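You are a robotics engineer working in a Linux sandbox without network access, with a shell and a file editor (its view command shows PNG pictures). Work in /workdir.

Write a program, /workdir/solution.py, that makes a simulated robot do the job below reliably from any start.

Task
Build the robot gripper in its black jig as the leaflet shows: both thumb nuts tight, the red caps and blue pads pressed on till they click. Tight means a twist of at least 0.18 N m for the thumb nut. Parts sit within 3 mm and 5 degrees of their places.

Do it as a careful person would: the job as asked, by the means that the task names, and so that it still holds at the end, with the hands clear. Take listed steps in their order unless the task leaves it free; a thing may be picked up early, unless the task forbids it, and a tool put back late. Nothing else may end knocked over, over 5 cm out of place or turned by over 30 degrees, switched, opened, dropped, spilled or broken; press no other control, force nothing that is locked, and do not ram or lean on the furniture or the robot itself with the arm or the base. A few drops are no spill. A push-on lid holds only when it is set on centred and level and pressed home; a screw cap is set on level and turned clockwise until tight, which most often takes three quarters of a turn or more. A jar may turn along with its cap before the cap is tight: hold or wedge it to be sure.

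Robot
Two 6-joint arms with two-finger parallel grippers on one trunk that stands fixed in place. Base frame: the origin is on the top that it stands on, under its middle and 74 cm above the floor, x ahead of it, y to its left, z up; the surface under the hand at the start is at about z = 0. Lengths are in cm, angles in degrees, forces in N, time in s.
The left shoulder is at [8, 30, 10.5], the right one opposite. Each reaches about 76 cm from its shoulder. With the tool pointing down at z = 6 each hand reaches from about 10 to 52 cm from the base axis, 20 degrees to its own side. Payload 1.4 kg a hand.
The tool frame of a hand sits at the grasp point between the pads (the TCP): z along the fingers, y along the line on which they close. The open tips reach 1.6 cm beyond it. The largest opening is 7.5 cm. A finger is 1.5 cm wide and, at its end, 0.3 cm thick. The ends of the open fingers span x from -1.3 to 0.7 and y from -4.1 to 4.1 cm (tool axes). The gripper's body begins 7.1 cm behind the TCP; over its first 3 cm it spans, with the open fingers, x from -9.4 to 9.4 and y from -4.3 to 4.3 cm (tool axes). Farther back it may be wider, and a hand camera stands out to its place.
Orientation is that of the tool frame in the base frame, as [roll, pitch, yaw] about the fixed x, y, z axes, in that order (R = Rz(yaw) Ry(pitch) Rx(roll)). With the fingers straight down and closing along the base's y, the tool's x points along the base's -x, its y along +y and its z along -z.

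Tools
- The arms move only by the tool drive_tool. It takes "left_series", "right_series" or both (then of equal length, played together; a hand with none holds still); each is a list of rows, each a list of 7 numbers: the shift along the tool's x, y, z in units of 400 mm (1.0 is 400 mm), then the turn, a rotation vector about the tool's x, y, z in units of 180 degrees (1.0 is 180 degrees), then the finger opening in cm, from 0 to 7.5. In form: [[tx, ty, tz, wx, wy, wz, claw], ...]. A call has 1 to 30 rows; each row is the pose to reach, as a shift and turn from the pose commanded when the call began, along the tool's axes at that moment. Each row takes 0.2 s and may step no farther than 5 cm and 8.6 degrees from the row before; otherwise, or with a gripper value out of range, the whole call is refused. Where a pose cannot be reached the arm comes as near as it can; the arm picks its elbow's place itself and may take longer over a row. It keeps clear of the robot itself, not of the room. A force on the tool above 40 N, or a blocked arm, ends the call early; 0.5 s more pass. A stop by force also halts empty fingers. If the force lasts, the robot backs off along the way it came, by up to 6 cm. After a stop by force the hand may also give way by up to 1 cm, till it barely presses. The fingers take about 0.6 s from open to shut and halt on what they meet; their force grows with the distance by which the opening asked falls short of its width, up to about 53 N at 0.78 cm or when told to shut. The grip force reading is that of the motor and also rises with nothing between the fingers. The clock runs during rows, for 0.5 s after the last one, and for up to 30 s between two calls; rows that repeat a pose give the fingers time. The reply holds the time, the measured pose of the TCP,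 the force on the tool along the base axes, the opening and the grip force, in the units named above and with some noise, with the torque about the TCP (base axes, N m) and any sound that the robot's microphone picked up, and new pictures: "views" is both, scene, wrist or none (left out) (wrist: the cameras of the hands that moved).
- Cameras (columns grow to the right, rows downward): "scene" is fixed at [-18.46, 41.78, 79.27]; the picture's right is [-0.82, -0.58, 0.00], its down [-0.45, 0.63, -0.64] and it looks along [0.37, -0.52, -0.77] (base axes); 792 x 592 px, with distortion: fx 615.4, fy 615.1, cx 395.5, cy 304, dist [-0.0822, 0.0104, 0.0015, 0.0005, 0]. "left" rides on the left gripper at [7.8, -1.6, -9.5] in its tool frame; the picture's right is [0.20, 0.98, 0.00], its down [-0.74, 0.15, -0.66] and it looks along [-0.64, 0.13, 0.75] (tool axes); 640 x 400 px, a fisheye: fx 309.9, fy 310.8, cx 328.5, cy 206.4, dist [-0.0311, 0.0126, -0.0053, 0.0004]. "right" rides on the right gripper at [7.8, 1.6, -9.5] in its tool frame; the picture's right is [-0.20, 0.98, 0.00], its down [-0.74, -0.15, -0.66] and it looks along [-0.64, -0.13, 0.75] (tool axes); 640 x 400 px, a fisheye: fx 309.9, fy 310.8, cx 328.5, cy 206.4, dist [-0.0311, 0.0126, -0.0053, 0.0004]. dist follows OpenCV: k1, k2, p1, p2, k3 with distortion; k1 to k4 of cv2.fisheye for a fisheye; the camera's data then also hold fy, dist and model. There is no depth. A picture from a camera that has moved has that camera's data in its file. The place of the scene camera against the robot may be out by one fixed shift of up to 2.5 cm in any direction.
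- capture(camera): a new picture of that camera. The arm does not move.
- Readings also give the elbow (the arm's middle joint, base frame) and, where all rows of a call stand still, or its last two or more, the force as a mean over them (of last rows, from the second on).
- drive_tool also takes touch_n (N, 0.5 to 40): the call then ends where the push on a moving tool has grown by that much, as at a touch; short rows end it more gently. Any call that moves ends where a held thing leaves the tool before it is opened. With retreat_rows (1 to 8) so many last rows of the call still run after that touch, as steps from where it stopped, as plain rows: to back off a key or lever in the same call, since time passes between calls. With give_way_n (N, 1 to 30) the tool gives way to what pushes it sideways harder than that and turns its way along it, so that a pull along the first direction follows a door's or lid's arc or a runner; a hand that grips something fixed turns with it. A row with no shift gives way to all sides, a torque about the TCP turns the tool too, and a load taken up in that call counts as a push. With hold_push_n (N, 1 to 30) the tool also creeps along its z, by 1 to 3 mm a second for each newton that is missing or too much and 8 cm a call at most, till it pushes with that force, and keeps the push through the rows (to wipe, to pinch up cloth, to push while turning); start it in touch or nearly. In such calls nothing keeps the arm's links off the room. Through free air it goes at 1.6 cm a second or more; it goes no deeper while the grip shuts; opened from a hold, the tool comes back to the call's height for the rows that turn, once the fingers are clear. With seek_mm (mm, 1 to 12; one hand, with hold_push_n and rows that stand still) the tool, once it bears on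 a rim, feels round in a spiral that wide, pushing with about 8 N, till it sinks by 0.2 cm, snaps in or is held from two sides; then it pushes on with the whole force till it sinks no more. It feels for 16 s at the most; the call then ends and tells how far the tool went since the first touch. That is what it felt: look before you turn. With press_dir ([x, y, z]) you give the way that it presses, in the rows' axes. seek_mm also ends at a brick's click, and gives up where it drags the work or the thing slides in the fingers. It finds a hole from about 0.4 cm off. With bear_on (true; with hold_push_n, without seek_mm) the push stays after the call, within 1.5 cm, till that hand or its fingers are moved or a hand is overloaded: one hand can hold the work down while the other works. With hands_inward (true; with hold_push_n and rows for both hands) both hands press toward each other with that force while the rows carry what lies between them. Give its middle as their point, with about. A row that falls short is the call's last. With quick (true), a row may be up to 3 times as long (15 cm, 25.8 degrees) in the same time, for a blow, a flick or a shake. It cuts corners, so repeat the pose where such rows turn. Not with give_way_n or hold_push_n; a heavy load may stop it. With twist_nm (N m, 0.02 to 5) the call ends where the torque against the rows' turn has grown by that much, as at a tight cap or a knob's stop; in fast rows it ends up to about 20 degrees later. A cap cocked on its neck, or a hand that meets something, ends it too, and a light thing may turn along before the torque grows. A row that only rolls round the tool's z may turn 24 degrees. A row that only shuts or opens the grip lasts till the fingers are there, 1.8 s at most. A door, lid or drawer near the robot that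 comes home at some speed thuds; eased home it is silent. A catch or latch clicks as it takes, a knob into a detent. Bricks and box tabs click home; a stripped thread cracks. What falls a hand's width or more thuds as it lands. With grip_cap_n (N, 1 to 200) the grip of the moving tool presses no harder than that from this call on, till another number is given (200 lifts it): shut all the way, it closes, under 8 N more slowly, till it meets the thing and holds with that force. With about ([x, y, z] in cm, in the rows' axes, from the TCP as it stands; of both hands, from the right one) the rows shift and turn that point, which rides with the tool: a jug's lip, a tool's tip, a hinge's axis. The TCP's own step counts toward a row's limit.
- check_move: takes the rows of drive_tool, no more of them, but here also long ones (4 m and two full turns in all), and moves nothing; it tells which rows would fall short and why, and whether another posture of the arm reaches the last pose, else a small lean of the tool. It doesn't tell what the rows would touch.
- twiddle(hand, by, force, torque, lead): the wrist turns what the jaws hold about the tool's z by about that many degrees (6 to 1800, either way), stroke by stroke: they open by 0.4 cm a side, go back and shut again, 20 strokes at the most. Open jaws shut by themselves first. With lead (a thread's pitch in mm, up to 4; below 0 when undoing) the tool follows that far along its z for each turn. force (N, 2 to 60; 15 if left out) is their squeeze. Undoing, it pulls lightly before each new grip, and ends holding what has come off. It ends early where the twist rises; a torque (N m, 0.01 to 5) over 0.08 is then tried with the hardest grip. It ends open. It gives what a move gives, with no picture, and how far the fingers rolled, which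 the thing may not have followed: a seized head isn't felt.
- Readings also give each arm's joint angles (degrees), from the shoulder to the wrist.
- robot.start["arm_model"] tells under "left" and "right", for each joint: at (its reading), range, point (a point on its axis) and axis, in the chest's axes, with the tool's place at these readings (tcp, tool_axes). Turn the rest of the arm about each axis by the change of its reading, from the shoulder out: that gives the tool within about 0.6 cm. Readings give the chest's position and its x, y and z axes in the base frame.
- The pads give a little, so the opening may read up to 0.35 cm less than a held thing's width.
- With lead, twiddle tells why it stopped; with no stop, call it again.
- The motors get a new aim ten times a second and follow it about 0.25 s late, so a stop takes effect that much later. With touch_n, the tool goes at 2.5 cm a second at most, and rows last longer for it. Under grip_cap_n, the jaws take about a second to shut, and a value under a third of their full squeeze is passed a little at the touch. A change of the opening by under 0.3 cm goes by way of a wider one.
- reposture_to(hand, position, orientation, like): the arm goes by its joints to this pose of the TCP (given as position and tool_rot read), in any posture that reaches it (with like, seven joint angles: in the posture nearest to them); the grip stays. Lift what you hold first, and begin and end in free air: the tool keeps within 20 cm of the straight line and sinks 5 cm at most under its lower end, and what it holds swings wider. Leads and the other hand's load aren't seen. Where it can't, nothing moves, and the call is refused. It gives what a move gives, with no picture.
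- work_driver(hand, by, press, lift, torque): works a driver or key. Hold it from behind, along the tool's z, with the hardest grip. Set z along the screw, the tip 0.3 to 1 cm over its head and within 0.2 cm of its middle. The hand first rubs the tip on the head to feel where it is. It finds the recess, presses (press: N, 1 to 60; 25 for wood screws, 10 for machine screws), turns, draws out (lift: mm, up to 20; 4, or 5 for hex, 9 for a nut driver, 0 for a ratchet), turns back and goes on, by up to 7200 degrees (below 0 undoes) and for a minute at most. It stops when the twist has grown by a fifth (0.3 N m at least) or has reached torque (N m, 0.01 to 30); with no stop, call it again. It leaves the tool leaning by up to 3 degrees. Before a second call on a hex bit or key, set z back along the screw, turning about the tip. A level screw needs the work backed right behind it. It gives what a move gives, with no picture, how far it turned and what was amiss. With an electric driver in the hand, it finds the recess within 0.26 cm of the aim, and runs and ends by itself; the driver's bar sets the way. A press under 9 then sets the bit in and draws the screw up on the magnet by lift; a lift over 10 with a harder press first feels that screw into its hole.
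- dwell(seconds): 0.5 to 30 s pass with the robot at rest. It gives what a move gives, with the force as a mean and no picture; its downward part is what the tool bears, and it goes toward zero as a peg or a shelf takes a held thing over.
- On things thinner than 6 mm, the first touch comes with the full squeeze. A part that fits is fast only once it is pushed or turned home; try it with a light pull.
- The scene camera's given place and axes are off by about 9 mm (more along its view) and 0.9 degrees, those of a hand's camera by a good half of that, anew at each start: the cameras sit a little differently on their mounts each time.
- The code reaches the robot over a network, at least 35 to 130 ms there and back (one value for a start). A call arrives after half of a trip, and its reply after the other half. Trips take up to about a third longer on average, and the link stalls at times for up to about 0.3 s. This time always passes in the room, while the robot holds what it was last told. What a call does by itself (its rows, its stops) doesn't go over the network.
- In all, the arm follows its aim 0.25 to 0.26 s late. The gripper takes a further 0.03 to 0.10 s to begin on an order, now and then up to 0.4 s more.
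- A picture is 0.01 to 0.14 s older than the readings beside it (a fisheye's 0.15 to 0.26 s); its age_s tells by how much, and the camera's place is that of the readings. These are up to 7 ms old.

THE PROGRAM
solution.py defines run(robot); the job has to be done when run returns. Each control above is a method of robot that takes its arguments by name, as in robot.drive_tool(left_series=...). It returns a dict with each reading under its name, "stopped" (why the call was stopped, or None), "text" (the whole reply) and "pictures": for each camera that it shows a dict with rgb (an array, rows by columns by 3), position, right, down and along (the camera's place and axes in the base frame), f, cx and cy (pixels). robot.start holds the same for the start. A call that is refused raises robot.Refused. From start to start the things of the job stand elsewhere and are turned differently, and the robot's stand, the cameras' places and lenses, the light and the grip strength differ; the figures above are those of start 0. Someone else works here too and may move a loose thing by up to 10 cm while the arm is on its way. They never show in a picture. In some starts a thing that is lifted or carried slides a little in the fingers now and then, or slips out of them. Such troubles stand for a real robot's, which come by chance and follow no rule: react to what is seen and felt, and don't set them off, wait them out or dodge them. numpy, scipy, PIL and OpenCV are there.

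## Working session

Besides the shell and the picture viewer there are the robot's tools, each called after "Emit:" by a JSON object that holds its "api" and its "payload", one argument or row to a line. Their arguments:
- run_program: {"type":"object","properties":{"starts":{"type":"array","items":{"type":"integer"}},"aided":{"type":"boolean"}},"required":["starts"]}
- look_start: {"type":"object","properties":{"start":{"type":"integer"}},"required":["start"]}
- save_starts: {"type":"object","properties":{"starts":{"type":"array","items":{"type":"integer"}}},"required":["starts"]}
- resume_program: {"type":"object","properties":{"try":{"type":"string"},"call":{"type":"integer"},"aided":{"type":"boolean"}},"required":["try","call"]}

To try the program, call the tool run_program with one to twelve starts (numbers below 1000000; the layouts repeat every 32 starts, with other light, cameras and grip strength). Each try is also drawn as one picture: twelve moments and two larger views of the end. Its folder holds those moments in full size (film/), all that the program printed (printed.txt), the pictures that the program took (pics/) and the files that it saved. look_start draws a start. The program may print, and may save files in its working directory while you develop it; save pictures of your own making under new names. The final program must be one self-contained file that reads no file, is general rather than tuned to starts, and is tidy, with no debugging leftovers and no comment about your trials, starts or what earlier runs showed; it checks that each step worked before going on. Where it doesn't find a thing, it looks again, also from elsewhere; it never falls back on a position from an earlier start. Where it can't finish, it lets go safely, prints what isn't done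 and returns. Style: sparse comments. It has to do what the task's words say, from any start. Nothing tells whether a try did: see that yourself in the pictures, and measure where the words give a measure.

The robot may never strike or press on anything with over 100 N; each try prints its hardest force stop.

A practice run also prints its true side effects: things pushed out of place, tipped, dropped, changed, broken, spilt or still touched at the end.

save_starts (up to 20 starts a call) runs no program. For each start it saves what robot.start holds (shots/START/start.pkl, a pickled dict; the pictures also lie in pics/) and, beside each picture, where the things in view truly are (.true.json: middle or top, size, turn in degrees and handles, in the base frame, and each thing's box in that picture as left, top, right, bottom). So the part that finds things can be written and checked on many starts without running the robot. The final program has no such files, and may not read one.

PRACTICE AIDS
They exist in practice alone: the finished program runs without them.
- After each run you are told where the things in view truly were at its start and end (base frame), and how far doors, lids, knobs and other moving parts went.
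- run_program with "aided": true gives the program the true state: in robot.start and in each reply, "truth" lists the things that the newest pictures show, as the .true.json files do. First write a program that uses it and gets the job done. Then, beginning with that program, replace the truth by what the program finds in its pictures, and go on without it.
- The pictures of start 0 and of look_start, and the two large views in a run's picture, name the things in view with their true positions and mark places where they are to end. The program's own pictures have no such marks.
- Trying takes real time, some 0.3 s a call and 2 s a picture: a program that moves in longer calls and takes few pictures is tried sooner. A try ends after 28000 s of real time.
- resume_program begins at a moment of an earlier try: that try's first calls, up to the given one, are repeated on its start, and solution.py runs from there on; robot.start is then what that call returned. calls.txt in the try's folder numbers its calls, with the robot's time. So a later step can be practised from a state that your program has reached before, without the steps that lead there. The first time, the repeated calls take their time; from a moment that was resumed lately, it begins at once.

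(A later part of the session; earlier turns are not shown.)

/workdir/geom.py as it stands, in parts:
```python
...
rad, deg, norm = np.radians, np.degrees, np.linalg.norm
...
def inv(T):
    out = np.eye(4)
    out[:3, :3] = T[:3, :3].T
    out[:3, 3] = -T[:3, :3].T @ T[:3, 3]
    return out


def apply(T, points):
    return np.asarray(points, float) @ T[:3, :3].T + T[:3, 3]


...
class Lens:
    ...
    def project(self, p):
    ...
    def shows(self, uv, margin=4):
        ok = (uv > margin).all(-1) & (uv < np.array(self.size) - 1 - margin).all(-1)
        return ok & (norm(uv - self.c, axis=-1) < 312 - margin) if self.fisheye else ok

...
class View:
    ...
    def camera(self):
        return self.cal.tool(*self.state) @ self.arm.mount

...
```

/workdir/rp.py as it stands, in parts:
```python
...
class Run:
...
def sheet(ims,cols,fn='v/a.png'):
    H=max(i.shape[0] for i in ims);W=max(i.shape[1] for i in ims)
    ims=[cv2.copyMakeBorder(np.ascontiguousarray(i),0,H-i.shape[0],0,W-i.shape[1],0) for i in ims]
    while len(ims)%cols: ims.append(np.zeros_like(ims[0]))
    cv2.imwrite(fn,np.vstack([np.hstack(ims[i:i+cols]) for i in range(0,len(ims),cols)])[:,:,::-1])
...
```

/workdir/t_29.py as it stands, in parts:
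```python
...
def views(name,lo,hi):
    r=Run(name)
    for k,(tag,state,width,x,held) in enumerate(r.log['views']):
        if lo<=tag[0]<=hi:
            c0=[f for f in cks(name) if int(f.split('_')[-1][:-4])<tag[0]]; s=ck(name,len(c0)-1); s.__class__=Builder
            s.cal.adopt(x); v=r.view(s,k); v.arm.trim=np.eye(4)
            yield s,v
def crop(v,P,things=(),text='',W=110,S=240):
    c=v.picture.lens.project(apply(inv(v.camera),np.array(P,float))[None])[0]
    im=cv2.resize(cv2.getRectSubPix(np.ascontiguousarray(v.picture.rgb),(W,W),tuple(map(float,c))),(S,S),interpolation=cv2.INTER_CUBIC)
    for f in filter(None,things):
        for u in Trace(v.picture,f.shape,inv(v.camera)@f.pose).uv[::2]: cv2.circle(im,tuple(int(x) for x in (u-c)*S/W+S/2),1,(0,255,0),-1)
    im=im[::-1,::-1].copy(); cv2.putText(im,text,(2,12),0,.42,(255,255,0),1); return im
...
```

```bash
cd /workdir && (timeout 560 python dry.py 0 2 5 10 11 13 15 17 18 19 > v/d1.txt 2>&1 & timeout 560 python dry.py 20 22 24 26 29 30 31 7 > v/d2.txt 2>&1; wait); cat v/d1.txt v/d2.txt | cut -c1-220; grep -h -E " r-?[1-9]|s-?[1-9]|w2.[12] " v/dry{0,2,5,10,11,13,15,17,18,19,20,22,24,26,29,30,31,7}.txt | grep -v "r0 s0 w2.[789]" | cut -c1-60 | head -50
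```

```text
0 left [] relays 2 spans [[45, 205], [205, 205]] calls 436 rows 1804 cpu 29 []
2 left [] relays 2 spans [[0, 205], [0, 205]] calls 434 rows 1945 cpu 22 []
5 left [] relays 2 spans [[0, 205], [0, 205]] calls 430 rows 1789 cpu 29 []
10 left [] relays 5 spans [[205, 0], [205, 0]] calls 474 rows 1965 cpu 29 []
11 left [] relays 1 spans [[20, 205], [205, 205]] calls 407 rows 1755 cpu 28 []
13 left [] relays 5 spans [[0, 205], [30, 205]] calls 479 rows 2045 cpu 34 []
15 left [] relays 1 spans [[205, 205], [205, 70]] calls 412 rows 1849 cpu 29 []
17 left [] relays 1 spans [[0, 205], [0, 205]] calls 405 rows 1655 cpu 22 []
18 left [] relays 4 spans [[0, 205], [0, 205]] calls 460 rows 1803 cpu 26 []
19 left [] relays 3 spans [[0, 205], [0, 205]] calls 440 rows 1803 cpu 18 []
20 left [] relays 4 spans [[0, 205], [25, 205]] calls 448 rows 1835 cpu 26 []
22 left [] relays 2 spans [[0, 205], [30, 205]] calls 423 rows 1793 cpu 26 []
24 left [] relays 6 spans [[205, 205], [205, 70]] calls 505 rows 2149 cpu 40 []
26 left [] relays 4 spans [[0, 205], [40, 205]] calls 459 rows 2026 cpu 34 []
29 left [] relays 4 spans [[205, 205], [205, 54]] calls 462 rows 1966 cpu 33 []
30 left [] relays 1 spans [[0, 205], [15, 205]] calls 407 rows 1701 cpu 23 []
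31 left [] relays 3 spans [[205, 205], [205, 35]] calls 454 rows 1968 cpu 32 []
ped else 1)
    ~~~~~~~~~~~~~^^^^^^^^^^^^^^^^^^^^^^^^^^^^^^^
  File "/workdir/geom.py", line 1793, in look_for
    for view in self.survey(arm, near, weights, wanted):
                ~~~~~~~~~~~^^^^^^^^^^^^^^^^^^^^^^^^^^^^
  File "/workdir/geom.py", line 1478, in survey
    sights = [arm.sees(q, cells) for _, q in options]
              ~~~~~~~~^^^^^^^^^^
  File "/workdir/geom.py", line 866, in sees
    i = np.flatnonzero(self.lens.shows(self.lens.project(seen), 8) & (ranges < 44) & (eye[2] > 0.4 * ranges))
                       ^^^^^^^^^
AttributeError: 'Arm' object has no attribute 'lens'

7 left [('pad', 1)] relays 3 spans [[0, 205], [0, 205]] calls 348 rows 1384 cpu 16 []
pin right p0 r0 s0 w2.1 [23.  5.] width 0.80 creep [ 0.   -0
pin right p0 r0 s0 w2.1 [19.  5.] width 0.80 creep [ 0.01 -0
pin right p0 r0 s0 w2.1 [16.  5.] width 0.80 creep [ 0.   -0
pin right p0 r0 s0 w2.1 [12.  5.] width 0.80 creep [ 0.01 -0
link right p0 r10 s0 w3.0 [22. 20.] touch 0.00 width 1.56
left finger left p0 r-10 s0 w3.1 [-29.  19.] touch 0.00 widt
pin right p0 r0 s0 w2.1 [12.  3.] width 0.80 creep [-0.   0.
pin right p0 r0 s0 w2.1 [16.  3.] width 0.80 creep [-0.   0.
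pin right p0 r0 s0 w2.1 [19.  3.] width 0.80 creep [ 0.03 -0
pin right p0 r0 s0 w2.1 [23.  3.] width 0.80 creep [0.02 0.0
right finger left p0 r10 s0 w3.1 [-33.  23.] touch -0.03 wid
pin right p0 r0 s0 w2.1 [18.  4.] width 0.80 creep [ 0.   -0
pin right p0 r0 s0 w2.1 [21.  4.] width 0.80 creep [ 0.   -0
pin right p0 r0 s0 w2.1 [25.  3.] width 0.80 creep [ 0.   -0
pin right p0 r0 s0 w2.1 [28.  3.] width 0.80 creep [0.04 0. 
left finger left p0 r0 s0 w2.1 [-23.  -4.] width 0.80
pin left p0 r0 s0 w2.1 [16.  1.] width 0.80 creep [-0.01  0.
pin left p0 r0 s0 w2.1 [19. -1.] width 0.80 creep [-0.02  0.
pin left p0 r0 s0 w2.1 [23. -2.] width 0.80 creep [-0.02  0.
pin left p0 r0 s0 w2.1 [26. -3.] width 0.80 creep [0.   0.03
link left p8 r10 s0 w3.0 [39. 15.] touch -0.05 width 1.56
cover left p22 r0 s18 w7.2 [-47.   4.] touch 0.00 width 4.97
left finger left p0 r0 s0 w2.1 [-43.  11.] width 0.80
pin right p0 r0 s0 w2.1 [21. -5.] width 0.80 creep [ 0.   -0
pin right p0 r0 s0 w2.1 [18. -3.] width 0.80 creep [ 0.01 -0
pin right p0 r0 s0 w2.1 [15. -1.] width 0.80 creep [ 0.   -0
pin right p0 r0 s0 w2.1 [12.  1.] width 0.80 creep [ 0.01 -0
pin right p0 r0 s0 w2.1 [25.  4.] width 0.80 creep [ 0.  -0.
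pin right p0 r0 s0 w2.1 [21.  4.] width 0.80 creep [ 0.   -0
pin right p0 r0 s0 w2.1 [18.  5.] width 0.80 creep [ 0.  -0.
pin right p0 r0 s0 w2.1 [14.  5.] width 0.80 creep [ 0.01 -0
cap right p0 r28 s0 w3.3 [26. 28.] touch 0.00 width 1.47
left finger left p-8 r0 s0 w2.1 [-31.  23.] width 0.80
pin right p0 r0 s0 w2.1 [25.  2.] width 0.80 creep [0.01 0. 
pin right p0 r0 s0 w2.1 [22.  4.] width 0.80 creep [ 0.01 -0
pin right p0 r0 s0 w2.1 [19.  5.] width 0.80 creep [ 0.01 -0
pin right p15 r0 s0 w2.1 [16.  7.] width 0.80 creep [ 0.01 -
pin right p0 r0 s0 w2.1 [12.  6.] width 0.80 creep [ 0.  -0.
pin right p0 r0 s0 w2.1 [15.  7.] width 0.80 creep [ 0.  -0.
pin right p0 r0 s0 w2.1 [19.  8.] width 0.80 creep [-0.  -0.
pin right p0 r0 s0 w2.1 [22.  9.] width 0.80 creep [ 0.  -0.
link right p0 r0 s18 w3.7 [  4. -16.] touch -0.00 width 1.56
pin right p0 r0 s0 w2.1 [15.  9.] width 0.80 creep [-0.   0.
pin right p0 r0 s0 w2.1 [19.  9.] width 0.80 creep [ 0.02 -0
pin right p0 r0 s0 w2.1 [23.  9.] width 0.80 creep [ 0.01 -0
pin right p0 r0 s0 w2.1 [26.  9.] width 0.80 creep [ 0.02 -0
cap right p-8 r10 s0 w2.9 [ 13. -22.] touch -0.00 width 1.47
pin right p0 r0 s0 w2.1 [16.  5.] width 0.80 creep [-0.   0.
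pin right p0 r0 s0 w2.1 [20.  5.] width 0.80 creep [ 0.   -0
pin right p0 r0 s0 w2.1 [23.  5.] width 0.80 creep [-0.01 -0
```

Emit:
{"api": "run_program", "payload": {
  "starts": [344,345,346,347,348,349,350,351,374,406,359,365]
}}

```text
start 344: the program ran to its end; ended at 1473 s after 792 calls; force stops 0; side effects: none; picture: runs/033_start344/film.png
truly, at the start (base frame, cm): gripper palm middle [20.1, 37.6, 2.1], turned -151.0 degrees; left gripper finger middle [38.4, 20.9, 1.7], turned -180.0 degrees; right gripper finger middle [51.0, 39.8, 1.7], turned 58.0 degrees; pivot pin middle [30.6, -5.3, 2.1], turned -95.0 degrees; finger link middle [19.3, -6.0, 0.5], turned -115.0 degrees; pivot pin middle [30.3, -8.8, 2.1], turned -95.0 degrees; finger link middle [16.9, -28.6, 0.5], turned 79.0 degrees; pivot pin middle [29.9, -12.4, 2.1], turned -95.0 degrees; finger link middle [59.3, -26.4, 0.5], turned -171.0 degrees; pivot pin middle [29.6, -16.0, 2.1], turned -95.0 degrees; finger link middle [41.4, -11.2, 0.5], turned 142.0 degrees; palm cover middle [11.3, 9.2, 0.4], turned 104.0 degrees; thumb nut middle [35.5, 34.9, 0.8], turned -28.0 degrees; finger pad middle [43.9, -24.8, 1.0], turned 8.0 degrees; pin cap middle [47.8, -1.1, 0.7], turned 60.0 degrees; pin cap middle [35.4, -23.1, 0.7], turned -154.0 degrees
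truly, at the end (base frame, cm): gripper palm middle [27.2, 6.0, 2.9], turned -91.0 degrees; left gripper finger middle [37.7, 11.3, 2.5], turned -90.0 degrees; right gripper finger middle [37.7, 0.7, 2.5], turned -90.0 degrees; pivot pin middle [29.1, 4.4, 2.8], turned -91.0 degrees; finger link middle [32.0, 3.4, 2.7], turned -110.0 degrees; pivot pin middle [29.1, 7.6, 2.8], turned 136.0 degrees; finger link middle [30.9, 11.8, 2.7], turned 110.0 degrees; pivot pin middle [28.0, 10.7, 2.8], turned 90.0 degrees; finger link middle [30.8, 0.3, 2.7], turned 70.0 degrees; pivot pin middle [27.9, 1.3, 2.8], turned 104.0 degrees; finger link middle [32.0, 8.7, 2.7], turned 110.0 degrees; palm cover middle [27.7, 6.1, 3.6], turned -91.0 degrees; thumb nut middle [26.2, 3.1, 4.7], turned 79.0 degrees; finger pad middle [40.9, 9.7, 2.4], turned -90.0 degrees; pin cap middle [33.8, -0.8, 3.9], turned 75.0 degrees; pin cap middle [34.9, 9.8, 3.9], turned -124.0 degrees
DONE mem 259 calls 792 cpu 100 real 1569 sim 1473.3

start 345: the program ran to its end; ended at 2075 s after 431 calls; force stops 0; side effects: none; picture: runs/033_start345/film.png
truly, at the start (base frame, cm): gripper palm middle [38.2, 19.6, 2.1], turned -177.0 degrees; left gripper finger middle [53.3, 30.0, 1.7], turned 85.0 degrees; right gripper finger middle [37.0, 10.9, 1.7], turned -83.0 degrees; pivot pin middle [44.8, -17.3, 2.1], turned -96.0 degrees; finger link middle [18.5, -7.8, 0.5], turned 141.0 degrees; pivot pin middle [44.4, -20.9, 2.1], turned -96.0 degrees; finger link middle [25.7, -20.4, 0.5], turned -67.0 degrees; pivot pin middle [44.0, -24.5, 2.1], turned -96.0 degrees; finger link middle [31.1, -35.3, 0.5], turned 93.0 degrees; pivot pin middle [43.7, -28.1, 2.1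], turned -96.0 degrees; finger link middle [16.4, -33.2, 0.5], turned 18.0 degrees; palm cover middle [13.0, 7.1, 0.4], turned -74.0 degrees; thumb nut middle [25.4, 13.6, 0.8], turned 20.0 degrees; finger pad middle [51.0, -42.2, 1.0], turned -155.0 degrees; pin cap middle [26.3, -40.0, 0.7], turned -3.0 degrees; pin cap middle [47.0, -37.6, 0.7], turned 176.0 degrees
truly, at the end (base frame, cm): gripper palm middle [27.2, -4.0, 2.9], turned -90.0 degrees; left gripper finger middle [37.7, 1.3, 2.5], turned -90.0 degrees; right gripper finger middle [37.7, -9.2, 2.5], turned -90.0 degrees; pivot pin middle [27.9, -8.7, 2.8], turned 105.0 degrees; finger link middle [18.5, -7.8, 0.5], turned 141.0 degrees; pivot pin middle [26.0, -9.8, 2.6], turned 114.0 degrees; finger link middle [25.7, -20.4, 0.5], turned -67.0 degrees; pivot pin middle [29.1, -2.4, 2.8], turned 120.0 degrees; finger link middle [31.1, -35.3, 0.5], turned 93.0 degrees; pivot pin middle [29.1, -5.7, 2.8], turned -44.0 degrees; finger link middle [16.4, -33.2, 0.5], turned 18.0 degrees; palm cover middle [13.0, 7.1, 0.4], turned -74.0 degrees; thumb nut middle [25.4, 13.6, 0.8], turned 20.0 degrees; finger pad middle [51.0, -42.2, 1.0], turned -155.0 degrees; pin cap middle [26.3, -40.0, 0.7], turned -3.0 degrees; pin cap middle [47.0, -37.6, 0.7], turned 176.0 degrees
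GAVE UP ('pin', 3) the lying pin cannot be reached mem 269 calls 431 cpu 1069 real 2111 sim 2074.8

start 346: the program ran to its end; ended at 1462 s after 781 calls; force stops 0; side effects: none; picture: runs/033_start346/film.png
truly, at the start (base frame, cm): gripper palm middle [13.7, -6.4, 2.1], turned 90.0 degrees; left gripper finger middle [42.1, 20.4, 1.7], turned 52.0 degrees; right gripper finger middle [38.4, 4.3, 1.7], turned 107.0 degrees; pivot pin middle [39.4, -32.0, 2.1], turned -63.0 degrees; finger link middle [13.9, -20.7, 0.5], turned 13.0 degrees; pivot pin middle [41.0, -35.2, 2.1], turned -63.0 degrees; finger link middle [46.7, -10.0, 0.5], turned -153.0 degrees; pivot pin middle [42.7, -38.4, 2.1], turned -63.0 degrees; finger link middle [47.2, -23.8, 0.5], turned 128.0 degrees; pivot pin middle [44.3, -41.6, 2.1], turned -63.0 degrees; finger link middle [34.6, -53.1, 0.5], turned 7.0 degrees; palm cover middle [13.9, 11.4, 0.4], turned -49.0 degrees; thumb nut middle [26.0, 5.6, 0.8], turned 103.0 degrees; finger pad middle [18.9, -31.4, 1.0], turned 109.0 degrees; pin cap middle [31.9, -35.7, 0.7], turned 66.0 degrees; pin cap middle [51.0, -48.6, 0.7], turned 30.0 degrees
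truly, at the end (base frame, cm): gripper palm middle [27.2, -14.0, 2.9], turned -90.0 degrees; left gripper finger middle [37.7, -8.7, 2.5], turned -90.0 degrees; right gripper finger middle [37.7, -19.3, 2.5], turned -90.0 degrees; pivot pin middle [29.1, -15.7, 2.8], turned 148.0 degrees; finger link middle [30.8, -8.2, 2.7], turned -69.0 degrees; pivot pin middle [29.1, -12.4, 2.8], turned 177.0 degrees; finger link middle [32.0, -11.3, 2.7], turned 111.0 degrees; finger link middle [30.8, -19.8, 2.7], turned 71.0 degrees; pivot pin middle [28.0, -9.3, 2.8], turned 9.0 degrees; finger link middle [32.0, -16.7, 2.7], turned 71.0 degrees; palm cover middle [27.7, -14.0, 3.6], turned -91.0 degrees; thumb nut middle [26.2, -16.9, 4.7], turned 67.0 degrees; finger pad middle [40.9, -10.3, 2.4], turned 90.0 degrees; pin cap middle [35.0, -17.7, 3.9], turned -84.0 degrees; pin cap middle [33.8, -20.8, 3.9], turned 91.0 degrees; thumb nut middle [26.2, -11.1, 4.7], turned -160.0 degrees
DONE mem 237 calls 781 cpu 82 real 1579 sim 1461.7

start 347: the program ran to its end; ended at 1344 s after 699 calls; force stops 0; side effects: none; picture: runs/033_start347/film.png
truly, at the start (base frame, cm): gripper palm middle [27.9, 18.8, 2.1], turned 3.0 degrees; left gripper finger middle [36.0, 50.0, 1.7], turned -101.0 degrees; right gripper finger middle [43.2, 24.0, 1.7], turned 15.0 degrees; pivot pin middle [28.6, -13.7, 2.1], turned -109.0 degrees; finger link middle [42.7, -31.7, 0.5], turned -145.0 degrees; pivot pin middle [27.5, -17.1, 2.1], turned -109.0 degrees; finger link middle [11.3, -14.7, 0.5], turned -140.0 degrees; pivot pin middle [26.3, -20.5, 2.1], turned -109.0 degrees; finger link middle [38.4, -15.8, 0.5], turned -103.0 degrees; pivot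 pin middle [25.2, -24.0, 2.1], turned -109.0 degrees; finger link middle [46.4, 4.9, 0.5], turned -165.0 degrees; palm cover middle [16.5, 43.7, 0.4], turned -80.0 degrees; thumb nut middle [46.7, 33.3, 0.8], turned -163.0 degrees; finger pad middle [11.0, -3.1, 1.0], turned 109.0 degrees; pin cap middle [19.0, -0.8, 0.7], turned -147.0 degrees; pin cap middle [23.1, -5.7, 0.7], turned -17.0 degrees
truly, at the end (base frame, cm): gripper palm middle [27.2, 6.0, 2.9], turned -91.0 degrees; left gripper finger middle [37.7, 11.3, 2.5], turned -90.0 degrees; right gripper finger middle [37.7, 0.7, 2.5], turned -90.0 degrees; pivot pin middle [29.1, 7.6, 2.8], turned 105.0 degrees; finger link middle [32.0, 3.3, 2.7], turned 70.0 degrees; pivot pin middle [29.1, 4.4, 2.8], turned -131.0 degrees; finger link middle [30.8, 0.2, 2.7], turned 70.0 degrees; pivot pin middle [27.9, 1.3, 2.8], turned -165.0 degrees; finger link middle [32.1, 8.7, 2.7], turned -70.0 degrees; pivot pin middle [28.0, 10.7, 2.8], turned -148.0 degrees; finger link middle [30.8, 11.8, 2.7], turned -70.0 degrees; palm cover middle [27.6, 6.0, 3.6], turned -91.0 degrees; thumb nut middle [26.2, 3.1, 4.7], turned 88.0 degrees; finger pad middle [40.9, 2.3, 2.4], turned 90.0 degrees; pin cap middle [35.0, 9.7, 3.9], turned -147.0 degrees; pin cap middle [33.7, -0.8, 3.9], turned 179.0 degrees
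DONE mem 221 calls 699 cpu 77 real 1479 sim 1344.2

start 348: the program ran to its end; ended at 1299 s after 677 calls; force stops 0; side effects: none; picture: runs/033_start348/film.png
truly, at the start (base frame, cm): gripper palm middle [9.2, 11.1, 2.1], turned 138.0 degrees; left gripper finger middle [26.8, 12.0, 1.7], turned -152.0 degrees; right gripper finger middle [39.9, 24.7, 1.7], turned -8.0 degrees; pivot pin middle [40.4, -20.2, 2.1], turned -94.0 degrees; finger link middle [34.1, -24.2, 0.5], turned 12.0 degrees; pivot pin middle [40.1, -23.8, 2.1], turned -94.0 degrees; finger link middle [33.7, -47.3, 0.5], turned 88.0 degrees; pivot pin middle [39.9, -27.4, 2.1], turned -94.0 degrees; finger link middle [48.2, -18.3, 0.5], turned -19.0 degrees; pivot pin middle [39.6, -30.9, 2.1], turned -94.0 degrees; finger link middle [43.2, -40.1, 0.5], turned -31.0 degrees; palm cover middle [24.3, 28.1, 0.4], turned -52.0 degrees; thumb nut middle [46.9, 14.9, 0.8], turned -86.0 degrees; finger pad middle [20.6, -2.3, 1.0], turned 25.0 degrees; pin cap middle [17.7, -15.2, 0.7], turned 44.0 degrees; pin cap middle [19.9, -8.7, 0.7], turned -91.0 degrees
truly, at the end (base frame, cm): gripper palm middle [27.2, -4.0, 2.9], turned -91.0 degrees; left gripper finger middle [37.7, 1.3, 2.5], turned -90.0 degrees; right gripper finger middle [37.7, -9.3, 2.5], turned -90.0 degrees; pivot pin middle [28.0, 0.7, 2.8], turned 102.0 degrees; finger link middle [32.0, -6.7, 2.7], turned 70.0 degrees; finger link middle [32.0, -1.3, 2.7], turned 110.0 degrees; pivot pin middle [29.1, -2.4, 2.8], turned -34.0 degrees; finger link middle [30.9, 1.7, 2.7], turned -70.0 degrees; finger link middle [30.8, -9.8, 2.7], turned 71.0 degrees; palm cover middle [27.6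, -4.1, 3.6], turned -91.0 degrees; thumb nut middle [26.2, -6.9, 4.7], turned 37.0 degrees; finger pad middle [40.9, -0.3, 2.4], turned 90.0 degrees; pin cap middle [33.8, -10.8, 3.9], turned -16.0 degrees; pin cap middle [33.8, 2.8, 3.9], turned -76.0 degrees; thumb nut middle [26.2, -1.1, 4.7], turned -180.0 degrees; finger pad middle [40.9, -7.7, 2.4], turned 89.0 degrees
DONE mem 230 calls 677 cpu 88 real 1495 sim 1299.5

start 349: the program ran to its end; ended at 1431 s after 786 calls; force stops 0; side effects: none; picture: runs/033_start349/film.png
truly, at the start (base frame, cm): gripper palm middle [32.8, 28.5, 2.1], turned -114.0 degrees; left gripper finger middle [55.7, 38.5, 1.7], turned 119.0 degrees; right gripper finger middle [44.5, 19.1, 1.7], turned 44.0 degrees; pivot pin middle [39.5, -6.1, 2.1], turned -102.0 degrees; finger link middle [23.3, -24.2, 0.5], turned -163.0 degrees; pivot pin middle [38.7, -9.6, 2.1], turned -102.0 degrees; finger link middle [26.6, -10.6, 0.5], turned 63.0 degrees; pivot pin middle [37.9, -13.2, 2.1], turned -102.0 degrees; finger link middle [46.9, -6.6, 0.5], turned -3.0 degrees; pivot pin middle [37.2, -16.7, 2.1], turned -102.0 degrees; finger link middle [32.5, -35.3, 0.5], turned -35.0 degrees; palm cover middle [16.7, 48.7, 0.4], turned -147.0 degrees; thumb nut middle [16.3, 23.5, 0.8], turned 47.0 degrees; finger pad middle [13.4, 8.2, 1.0], turned -173.0 degrees; pin cap middle [44.7, -18.4, 0.7], turned 179.0 degrees; pin cap middle [9.3, -14.1, 0.7], turned 19.0 degrees
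truly, at the end (base frame, cm): gripper palm middle [27.2, 6.0, 2.9], turned -91.0 degrees; left gripper finger middle [37.7, 11.3, 2.5], turned -90.0 degrees; right gripper finger middle [37.7, 0.7, 2.5], turned -90.0 degrees; pivot pin middle [28.0, 10.7, 2.8], turned -76.0 degrees; finger link middle [32.0, 8.7, 2.7], turned 110.0 degrees; finger link middle [32.0, 3.4, 2.7], turned -110.0 degrees; pivot pin middle [29.1, 7.6, 2.8], turned 136.0 degrees; finger link middle [30.9, 11.8, 2.7], turned -70.0 degrees; pivot pin middle [29.1, 4.4, 2.8], turned -78.0 degrees; finger link middle [30.8, 0.2, 2.7], turned 70.0 degrees; palm cover middle [27.7, 6.1, 3.6], turned -91.0 degrees; thumb nut middle [26.2, 8.9, 4.7], turned 58.0 degrees; finger pad middle [40.9, 2.3, 2.4], turned -90.0 degrees; pin cap middle [35.0, 9.7, 3.9], turned -137.0 degrees; pin cap middle [35.0, 2.3, 3.9], turned -146.0 degrees; thumb nut middle [26.2, 3.1, 4.7], turned -93.0 degrees
DONE mem 248 calls 786 cpu 98 real 1567 sim 1431.1

start 350: the program ran to its end; ended at 1329 s after 695 calls; force stops 0; side effects: none; picture: runs/033_start350/film.png
truly, at the start (base frame, cm): gripper palm middle [13.5, -1.2, 2.1], turned -106.0 degrees; left gripper finger middle [24.8, 8.3, 1.7], turned 174.0 degrees; right gripper finger middle [57.1, 14.9, 1.7], turned 167.0 degrees; pivot pin middle [41.0, -26.7, 2.1], turned -106.0 degrees; finger link middle [18.2, -18.0, 0.5], turned -76.0 degrees; pivot pin middle [40.0, -30.2, 2.1], turned -106.0 degrees; finger link middle [15.9, -30.7, 0.5], turned -140.0 degrees; pivot pin middle [39.0, -33.6, 2.1], turned -106.0 degrees; finger link middle [42.9, -47.5, 0.5], turned 43.0 degrees; pivot pin middle [38.0, -37.1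, 2.1], turned -106.0 degrees; finger link middle [26.5, -36.6, 0.5], turned 32.0 degrees; palm cover middle [17.0, 19.9, 0.4], turned -159.0 degrees; thumb nut middle [38.9, 13.2, 0.8], turned -78.0 degrees; finger pad middle [51.6, -49.0, 1.0], turned -5.0 degrees; pin cap middle [28.2, -49.0, 0.7], turned 142.0 degrees; pin cap middle [26.1, 0.6, 0.7], turned 135.0 degrees
truly, at the end (base frame, cm): gripper palm middle [27.2, -14.0, 2.9], turned -91.0 degrees; left gripper finger middle [37.7, -8.7, 2.5], turned -90.0 degrees; right gripper finger middle [37.7, -19.3, 2.5], turned -90.0 degrees; pivot pin middle [27.9, -9.3, 2.8], turned -59.0 degrees; finger link middle [32.0, -11.3, 2.7], turned -69.0 degrees; finger link middle [30.8, -8.2, 2.7], turned -69.0 degrees; pivot pin middle [29.1, -12.5, 2.8], turned -33.0 degrees; finger link middle [30.8, -19.8, 2.7], turned 71.0 degrees; pivot pin middle [29.1, -15.7, 2.8], turned -59.0 degrees; finger link middle [32.0, -16.7, 2.7], turned 71.0 degrees; palm cover middle [27.6, -14.0, 3.6], turned -91.0 degrees; thumb nut middle [26.2, -16.9, 4.7], turned -142.0 degrees; finger pad middle [40.9, -10.2, 2.4], turned 90.0 degrees; pin cap middle [34.9, -17.7, 3.9], turned -157.0 degrees; pin cap middle [33.7, -7.1, 3.9], turned 105.0 degrees; thumb nut middle [26.2, -11.1, 4.7], turned -173.0 degrees
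DONE mem 216 calls 695 cpu 90 real 1472 sim 1328.8

start 351: the program ran to its end; ended at 1380 s after 745 calls; force stops 0; side effects: none; picture: runs/033_start351/film.png
truly, at the start (base frame, cm): gripper palm middle [21.5, 23.3, 2.1], turned -172.0 degrees; left gripper finger middle [39.9, 22.3, 1.7], turned -167.0 degrees; right gripper finger middle [44.3, 45.9, 1.7], turned -157.0 degrees; pivot pin middle [40.9, -9.2, 2.1], turned -107.0 degrees; finger link middle [30.0, -9.6, 0.5], turned -60.0 degrees; pivot pin middle [39.8, -12.6, 2.1], turned -107.0 degrees; finger link middle [41.3, -36.9, 0.5], turned 114.0 degrees; pivot pin middle [38.7, -16.1, 2.1], turned -107.0 degrees; finger link middle [19.6, -14.1, 0.5], turned -158.0 degrees; pivot pin middle [37.7, -19.5, 2.1], turned -107.0 degrees; finger link middle [55.0, -24.1, 0.5], turned -45.0 degrees; palm cover middle [17.5, 39.6, 0.4], turned -93.0 degrees; thumb nut middle [34.6, 48.2, 0.8], turned 166.0 degrees; finger pad middle [55.1, -11.9, 1.0], turned -81.0 degrees; pin cap middle [46.4, 4.7, 0.7], turned -81.0 degrees; pin cap middle [31.3, -29.9, 0.7], turned 42.0 degrees
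truly, at the end (base frame, cm): gripper palm middle [27.2, 6.0, 2.9], turned -91.0 degrees; left gripper finger middle [37.7, 11.3, 2.5], turned -90.0 degrees; right gripper finger middle [37.7, 0.7, 2.5], turned -91.0 degrees; pivot pin middle [28.0, 10.7, 2.8], turned -79.0 degrees; finger link middle [32.1, 8.7, 2.7], turned 110.0 degrees; pivot pin middle [27.8, 1.3, 2.8], turned -78.0 degrees; finger link middle [30.8, 0.3, 2.7], turned -109.0 degrees; pivot pin middle [29.2, 7.6, 2.8], turned -80.0 degrees; finger link middle [32.0, 3.3, 2.7], turned -110.0 degrees; pivot pin middle [29.1, 4.4, 2.8], turned -77.0 degrees; finger link middle [30.8, 11.7, 2.7], turned -70.0 degrees; palm cover middle [27.6, 6.0, 3.6], turned -91.0 degrees; thumb nut middle [26.2, 8.9, 4.7], turned -113.0 degrees; finger pad middle [40.9, 9.7, 2.4], turned -91.0 degrees; pin cap middle [35.0, 9.7, 3.9], turned 113.0 degrees; pin cap middle [33.7, -0.8, 3.9], turned 72.0 degrees
DONE mem 202 calls 745 cpu 87 real 1417 sim 1380.2

start 374: the program ran to its end; ended at 1365 s after 711 calls; force stops 0; side effects: none; picture: runs/033_start374/film.png
truly, at the start (base frame, cm): gripper palm middle [53.6, 19.5, 2.1], turned 1.0 degrees; left gripper finger middle [13.5, -14.5, 1.7], turned 175.0 degrees; right gripper finger middle [40.4, -1.2, 1.7], turned 82.0 degrees; pivot pin middle [32.8, -25.7, 2.1], turned -115.0 degrees; finger link middle [45.7, -16.5, 0.5], turned 178.0 degrees; pivot pin middle [31.3, -29.0, 2.1], turned -115.0 degrees; finger link middle [52.0, -48.4, 0.5], turned 149.0 degrees; pivot pin middle [29.8, -32.3, 2.1], turned -115.0 degrees; finger link middle [46.0, -41.3, 0.5], turned -179.0 degrees; pivot pin middle [28.3, -35.5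, 2.1], turned -115.0 degrees; finger link middle [18.4, -38.9, 0.5], turned -148.0 degrees; palm cover middle [10.7, 15.6, 0.4], turned 166.0 degrees; thumb nut middle [37.2, 25.5, 0.8], turned 53.0 degrees; finger pad middle [38.0, -32.8, 1.0], turned 159.0 degrees; pin cap middle [49.3, -10.5, 0.7], turned 15.0 degrees; pin cap middle [18.0, -30.6, 0.7], turned -59.0 degrees
truly, at the end (base frame, cm): gripper palm middle [27.2, -14.0, 2.9], turned -90.0 degrees; left gripper finger middle [37.7, -8.7, 2.5], turned -90.0 degrees; right gripper finger middle [37.7, -19.3, 2.5], turned -90.0 degrees; pivot pin middle [29.1, -15.7, 2.8], turned -89.0 degrees; finger link middle [30.8, -8.3, 2.7], turned 111.0 degrees; pivot pin middle [29.1, -12.4, 2.8], turned 140.0 degrees; finger link middle [32.1, -11.4, 2.7], turned -70.0 degrees; finger link middle [32.1, -16.7, 2.7], turned -109.0 degrees; pivot pin middle [28.0, -9.3, 2.8], turned -12.0 degrees; finger link middle [30.8, -19.8, 2.7], turned -109.0 degrees; palm cover middle [27.7, -14.0, 3.6], turned -90.0 degrees; thumb nut middle [26.2, -11.1, 4.7], turned -27.0 degrees; finger pad middle [40.9, -17.7, 2.4], turned 90.0 degrees; pin cap middle [33.8, -7.2, 3.9], turned -180.0 degrees; pin cap middle [33.8, -20.8, 3.9], turned 76.0 degrees; thumb nut middle [26.2, -16.9, 4.7], turned 8.0 degrees
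DONE mem 222 calls 711 cpu 93 real 1527 sim 1364.7

start 406: the program ran to its end; ended at 1297 s after 689 calls; force stops 0; side effects: none; picture: runs/033_start406/film.png
truly, at the start (base frame, cm): gripper palm middle [53.6, 19.5, 2.1], turned 1.0 degrees; left gripper finger middle [13.5, -14.5, 1.7], turned 175.0 degrees; right gripper finger middle [40.4, -1.2, 1.7], turned 82.0 degrees; pivot pin middle [32.8, -25.7, 2.1], turned -115.0 degrees; finger link middle [45.7, -16.5, 0.5], turned 178.0 degrees; pivot pin middle [31.3, -29.0, 2.1], turned -115.0 degrees; finger link middle [52.0, -48.4, 0.5], turned 149.0 degrees; pivot pin middle [29.8, -32.3, 2.1], turned -115.0 degrees; finger link middle [46.0, -41.3, 0.5], turned -179.0 degrees; pivot pin middle [28.3, -35.5, 2.1], turned -115.0 degrees; finger link middle [18.4, -38.9, 0.5], turned -148.0 degrees; palm cover middle [10.7, 15.6, 0.4], turned 166.0 degrees; thumb nut middle [37.2, 25.5, 0.8], turned 53.0 degrees; finger pad middle [38.0, -32.8, 1.0], turned 159.0 degrees; pin cap middle [49.3, -10.5, 0.7], turned 15.0 degrees; pin cap middle [18.0, -30.6, 0.7], turned -59.0 degrees
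truly, at the end (base frame, cm): gripper palm middle [27.2, -14.0, 2.9], turned -90.0 degrees; left gripper finger middle [37.7, -8.7, 2.5], turned -90.0 degrees; right gripper finger middle [37.7, -19.3, 2.5], turned -90.0 degrees; pivot pin middle [29.1, -15.6, 2.8], turned -104.0 degrees; finger link middle [30.8, -8.3, 2.7], turned 110.0 degrees; pivot pin middle [29.1, -12.4, 2.8], turned -102.0 degrees; finger link middle [32.0, -11.3, 2.7], turned -70.0 degrees; finger link middle [32.0, -16.7, 2.7], turned -109.0 degrees; pivot pin middle [28.0, -9.3, 2.8], turned -14.0 degrees; finger link middle [30.8, -19.8, 2.7], turned -109.0 degrees; palm cover middle [27.7, -14.0, 3.6], turned -90.0 degrees; thumb nut middle [26.2, -11.1, 4.7], turned -22.0 degrees; finger pad middle [40.9, -17.7, 2.4], turned 90.0 degrees; pin cap middle [33.8, -7.2, 3.9], turned -180.0 degrees; pin cap middle [33.8, -20.8, 3.9], turned 76.0 degrees; thumb nut middle [26.2, -16.9, 4.7], turned 16.0 degrees
DONE mem 201 calls 689 cpu 77 real 1436 sim 1297.0

start 359: the program ran to its end; ended at 1437 s after 776 calls; force stops 0; side effects: none; picture: runs/033_start359/film.png
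truly, at the start (base frame, cm): gripper palm middle [7.6, -12.8, 2.1], turned 79.0 degrees; left gripper finger middle [56.5, 4.3, 1.7], turned -101.0 degrees; right gripper finger middle [38.4, -18.4, 1.7], turned -45.0 degrees; pivot pin middle [37.2, -45.1, 2.1], turned -91.0 degrees; finger link middle [15.8, -68.7, 0.5], turned -70.0 degrees; pivot pin middle [37.2, -48.7, 2.1], turned -91.0 degrees; finger link middle [21.9, -49.0, 0.5], turned 91.0 degrees; pivot pin middle [37.2, -52.3, 2.1], turned -91.0 degrees; finger link middle [31.6, -68.7, 0.5], turned -27.0 degrees; pivot pin middle [37.1, -55.9, 2.1], turned -91.0 degrees; finger link middle [12.5, -36.6, 0.5], turned 83.0 degrees; palm cover middle [25.7, 6.9, 0.4], turned 22.0 degrees; thumb nut middle [41.6, -7.8, 0.8], turned 41.0 degrees; finger pad middle [60.2, -59.5, 1.0], turned 68.0 degrees; pin cap middle [48.4, -54.0, 0.7], turned 53.0 degrees; pin cap middle [47.6, -57.7, 0.7], turned 41.0 degrees
truly, at the end (base frame, cm): gripper palm middle [27.2, -34.0, 2.9], turned -91.0 degrees; left gripper finger middle [37.7, -28.7, 2.5], turned -90.0 degrees; right gripper finger middle [37.7, -39.3, 2.5], turned -90.0 degrees; finger link middle [32.0, -31.3, 2.7], turned -70.0 degrees; finger link middle [32.0, -36.6, 2.7], turned 70.0 degrees; finger link middle [30.8, -39.7, 2.7], turned -110.0 degrees; finger link middle [30.8, -28.2, 2.7], turned 110.0 degrees; palm cover middle [27.6, -34.0, 3.6], turned -91.0 degrees; thumb nut middle [26.2, -36.9, 4.7], turned 85.0 degrees; finger pad middle [40.9, -30.3, 2.4], turned 90.0 degrees; pin cap middle [33.7, -27.1, 3.9], turned 113.0 degrees; pin cap middle [33.7, -40.8, 3.9], turned 71.0 degrees; thumb nut middle [26.2, -31.1, 4.7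], turned -114.0 degrees; finger pad middle [40.9, -37.7, 2.4], turned -90.0 degrees; pin cap middle [34.9, -37.7, 3.9], turned 30.0 degrees; pin cap middle [34.9, -30.2, 3.9], turned -71.0 degrees
DONE mem 197 calls 776 cpu 86 real 1553 sim 1436.6

start 365: the program ran to its end; ended at 1576 s after 801 calls; force stops 0; side effects: none; picture: runs/033_start365/film.png
truly, at the start (base frame, cm): gripper palm middle [18.4, 1.5, 2.1], turned -168.0 degrees; left gripper finger middle [22.4, 12.9, 1.7], turned -80.0 degrees; right gripper finger middle [36.5, 5.0, 1.7], turned 149.0 degrees; pivot pin middle [38.7, -28.3, 2.1], turned -99.0 degrees; finger link middle [20.3, -18.6, 0.5], turned 21.0 degrees; pivot pin middle [38.1, -31.9, 2.1], turned -99.0 degrees; finger link middle [29.2, -42.3, 0.5], turned 161.0 degrees; pivot pin middle [37.5, -35.4, 2.1], turned -99.0 degrees; finger link middle [44.2, -43.5, 0.5], turned -15.0 degrees; pivot pin middle [37.0, -39.0, 2.1], turned -99.0 degrees; finger link middle [49.3, -16.1, 0.5], turned 14.0 degrees; palm cover middle [54.1, 16.4, 0.4], turned 34.0 degrees; thumb nut middle [36.8, 30.2, 0.8], turned 117.0 degrees; finger pad middle [44.0, -25.0, 1.0], turned 82.0 degrees; pin cap middle [44.8, -13.4, 0.7], turned -168.0 degrees; pin cap middle [24.5, -47.7, 0.7], turned 1.0 degrees
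truly, at the end (base frame, cm): gripper palm middle [27.2, -14.0, 2.9], turned -91.0 degrees; left gripper finger middle [37.7, -8.7, 2.5], turned -90.0 degrees; right gripper finger middle [37.7, -19.3, 2.5], turned -90.0 degrees; pivot pin middle [28.0, -9.3, 2.8], turned 10.0 degrees; finger link middle [30.8, -19.8, 2.7], turned -109.0 degrees; finger link middle [32.1, -16.7, 2.7], turned -109.0 degrees; pivot pin middle [29.1, -12.4, 2.8], turned -30.0 degrees; finger link middle [32.0, -11.3, 2.7], turned -69.0 degrees; pivot pin middle [29.1, -15.6, 2.8], turned -41.0 degrees; finger link middle [30.8, -8.2, 2.7], turned 110.0 degrees; palm cover middle [27.7, -14.0, 3.6], turned -90.0 degrees; thumb nut middle [26.2, -11.1, 4.7], turned 39.0 degrees; finger pad middle [40.9, -10.3, 2.4], turned 89.0 degrees; pin cap middle [33.8, -20.8, 3.9], turned 117.0 degrees; pin cap middle [35.0, -17.7, 3.9], turned 47.0 degrees; thumb nut middle [26.2, -16.9, 4.7], turned -98.0 degrees
DONE mem 306 calls 801 cpu 103 real 1702 sim 1575.6
```

```bash
cd /workdir && cp -r src src_bak10; grep -n -A3 "^pin" runs/033_start345/dbg.txt | cut -c1-420 | head -40; grep -h LOST runs/03[123]*/dbg.txt | cut -c1-140
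```

```text
10:pin right p0 r0 s0 w2.1 [24. 10.] seen 0.53 0.78 pin 0.71 width 0.66 held 0.82 0.77 [-0.02  0.03 -0.34] jig 0.85 creep [-0.   -0.05  0.1 ] 4/0.0 [ 0.08 -0.08  0.51]  3/0.5 [ 0.09 -0.06 -0.17]  jig 0.85 check 0.73 0.76 22 [ 0.08 -0.    0.03]  @193
11:pin right p0 r0 s0 w2.1 [21. 11.] seen 0.56 0.74 pin 0.66 width 0.66 held 0.69 0.63 [-0.08 -0.06  0.14] jig 0.84 creep [-0.02 -0.    0.01] 4/0.0 [ 0.04 -0.04  0.83]  3/0.5 [ 0.01 -0.08 -0.11]  jig 0.85 check 0.61 0.64 26 [-0.08 -0.03  0.01]  @211
12:pin right p0 r0 s0 w2.1 [17. 11.] seen 0.59 0.73 pin 0.69 width 0.66
13-   [LOST [ 6.21 -4.69  0.  ] 7.290133523817095 0.0 ] jig 0.85 check 0.30 0.30 24 [-0.12  0.05  0.01] [-0.06  0.05 -0.01 -0.7  -1.26  0.02] TROUBLE the pin fell beside its place
14:pin right p0 r0 s0 w2.1 [  9. -10.] TROUBLE the pin is not where it was
15:pin right p0 r0 s0 w2.1 [13. 12.] seen 0.58 0.73 pin 0.69 width 0.66 held 0.62 0.50 [-0.03 -0.03  0.07] jig 0.85 creep [-0.49  0.29  0.01] creep [-0.02  0.35  0.09] creep [-0.14  0.22  0.11] 4/0.0 [-0.16  0.25  1.05]  held 0.64 0.66 [0.03 0.03 0.19] jig 0.84 creep [ 0.11 -0.11  0.03] creep [ 0.09 -0.11  0.12] creep [0.03 0.08 0.26] 4/0.0 [ 0.13 -0.01 -0.09]  jig 0.85 check 0.66 0.66 25 [ 0.07 -0.03 -0.01]  @275 TR
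16-lying pin right p0 r10 s18 w3.0 [ -9. -30.] TROUBLE the lying pin is not where it was TROUBLE the lying pin cannot be reached
17:pin right p0 r0 s0 w2.1 [  9. -10.] TROUBLE the pin is not where it was
18:pin right p0 r0 s0 w2.1 [  8. -10.] TROUBLE the pin is not where it was
19-lying pin right p0 r20 s0 w2.5 [ -9. -31.] TROUBLE the lying pin is not where it was TROUBLE the lying pin cannot be reached
20:pin left p52 r0 s0 w2.1 [ -8. -30.] TROUBLE the pin is not where it was TROUBLE the lying pin cannot be reached TROUBLE the lying pin cannot be reached TROUBLE the lying pin cannot be reached TROUBLE the lying pin cannot be reached TROUBLE the lying pin cannot be reached TROUBLE the lying pin cannot be reached
21-RESULT GAVE UP ('pin', 3) the lying pin cannot be reached
   [LOST [-9.81 -3.87  0.  ] 11.680243978239016 0.0 ] TROUBLE the cover slipped out of the hand
   [LOST [-15.34  13.89   0.  ] 6.0646367028969825 0.0 ] TROUBLE the nut slipped out of the hand
   [LOST [-26.67  21.64   0.  ] 6.329412068471039 0.0 ] TROUBLE the nut slipped out of the hand
   [LOST [ 6.21 -4.69  0.  ] 7.290133523817095 0.0 ] jig 0.85 check 0.30 0.30 24 [-0.12  0.05  0.01] [-0.06  0.05 -0.01 -0.7  -1.26  0.02] T
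   [LOST [-43.83 -15.14   0.  ] 5.703080149965565 0.0 ] TROUBLE the cover slipped out of the hand
   [LOST [-41.12  -7.59   0.  ] 11.006083810114424 0.0 ] TROUBLE the cover slipped out of the hand
```

```bash
cd /workdir && cat > t_34.py <<'EOF'
from t_29 import *
r=Run('033_start345')
for n,name,kw,rep,t in r.log['calls']:
    if 216<=n<=229: print(n,name,{k:(len(v) if k.endswith('series') else v) for k,v in kw.items()},rep.get('right_position'),rep.get('right_grip_width'),rep.get('stopped'),[l for l in rep['text'].splitlines() if l.startswith('heard')])
ims=[]
for s,v in views('033_start345',223,275):
    P=(5.5,-6.3,2.3)
    d=norm(v.camera[:3,3]-P); uv=v.picture.lens.project(apply(inv(v.camera),np.array([P])))
    if d<24 and v.picture.lens.shows(uv,30)[0]: ims.append(crop(v,P,[],'%d'%v.tag[0],W=130,S=260))
print(len(ims)); sheet(ims[:10],5)
EOF
python t_34.py | cut -c1-260
```

```text
216 drive_tool {'right_series': 1, 'views': 'none'} [44.59, -20.61, 4.12] 2.07 None []
217 drive_tool {'right_series': 1, 'views': 'none'} [44.47, -20.44, 4.18] 2.07 None []
218 drive_tool {'right_series': 2, 'views': 'none', 'grip_cap_n': 200} [44.51, -20.45, 4.18] 0.66 None []
219 drive_tool {'right_series': 3, 'views': 'none'} [44.48, -20.46, 6.11] 0.66 None []
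220 drive_tool {'right_series': 2, 'views': 'none'} [44.34, -20.56, 8.39] 0.66 None []
221 drive_tool {'right_series': 27, 'views': 'wrist'} [28.18, -8.1, 7.6] 0.0 None []
222 drive_tool {'right_series': 2, 'views': 'none'} [28.19, -8.11, 7.6] 1.71 None []
223 drive_tool {'right_series': 3, 'views': 'wrist'} [28.12, -8.18, 8.11] 1.71 None []
224 drive_tool {'right_series': 11, 'views': 'wrist'} [40.79, -14.91, 17.23] 7.47 None []
225 drive_tool {'right_series': 18, 'views': 'wrist'} [26.91, -15.64, 17.46] 7.47 None []
226 drive_tool {'right_series': 16, 'views': 'wrist'} [24.36, -17.65, 16.02] 7.47 None []
227 drive_tool {'right_series': 9, 'views': 'wrist'} [23.99, -15.34, 11.88] 7.47 None []
228 drive_tool {'right_series': 6, 'views': 'wrist'} [23.25, -14.01, 12.84] 7.47 None []
229 drive_tool {'right_series': 10, 'views': 'none'} [31.02, -45.35, 20.52] 7.47 None []
7
```

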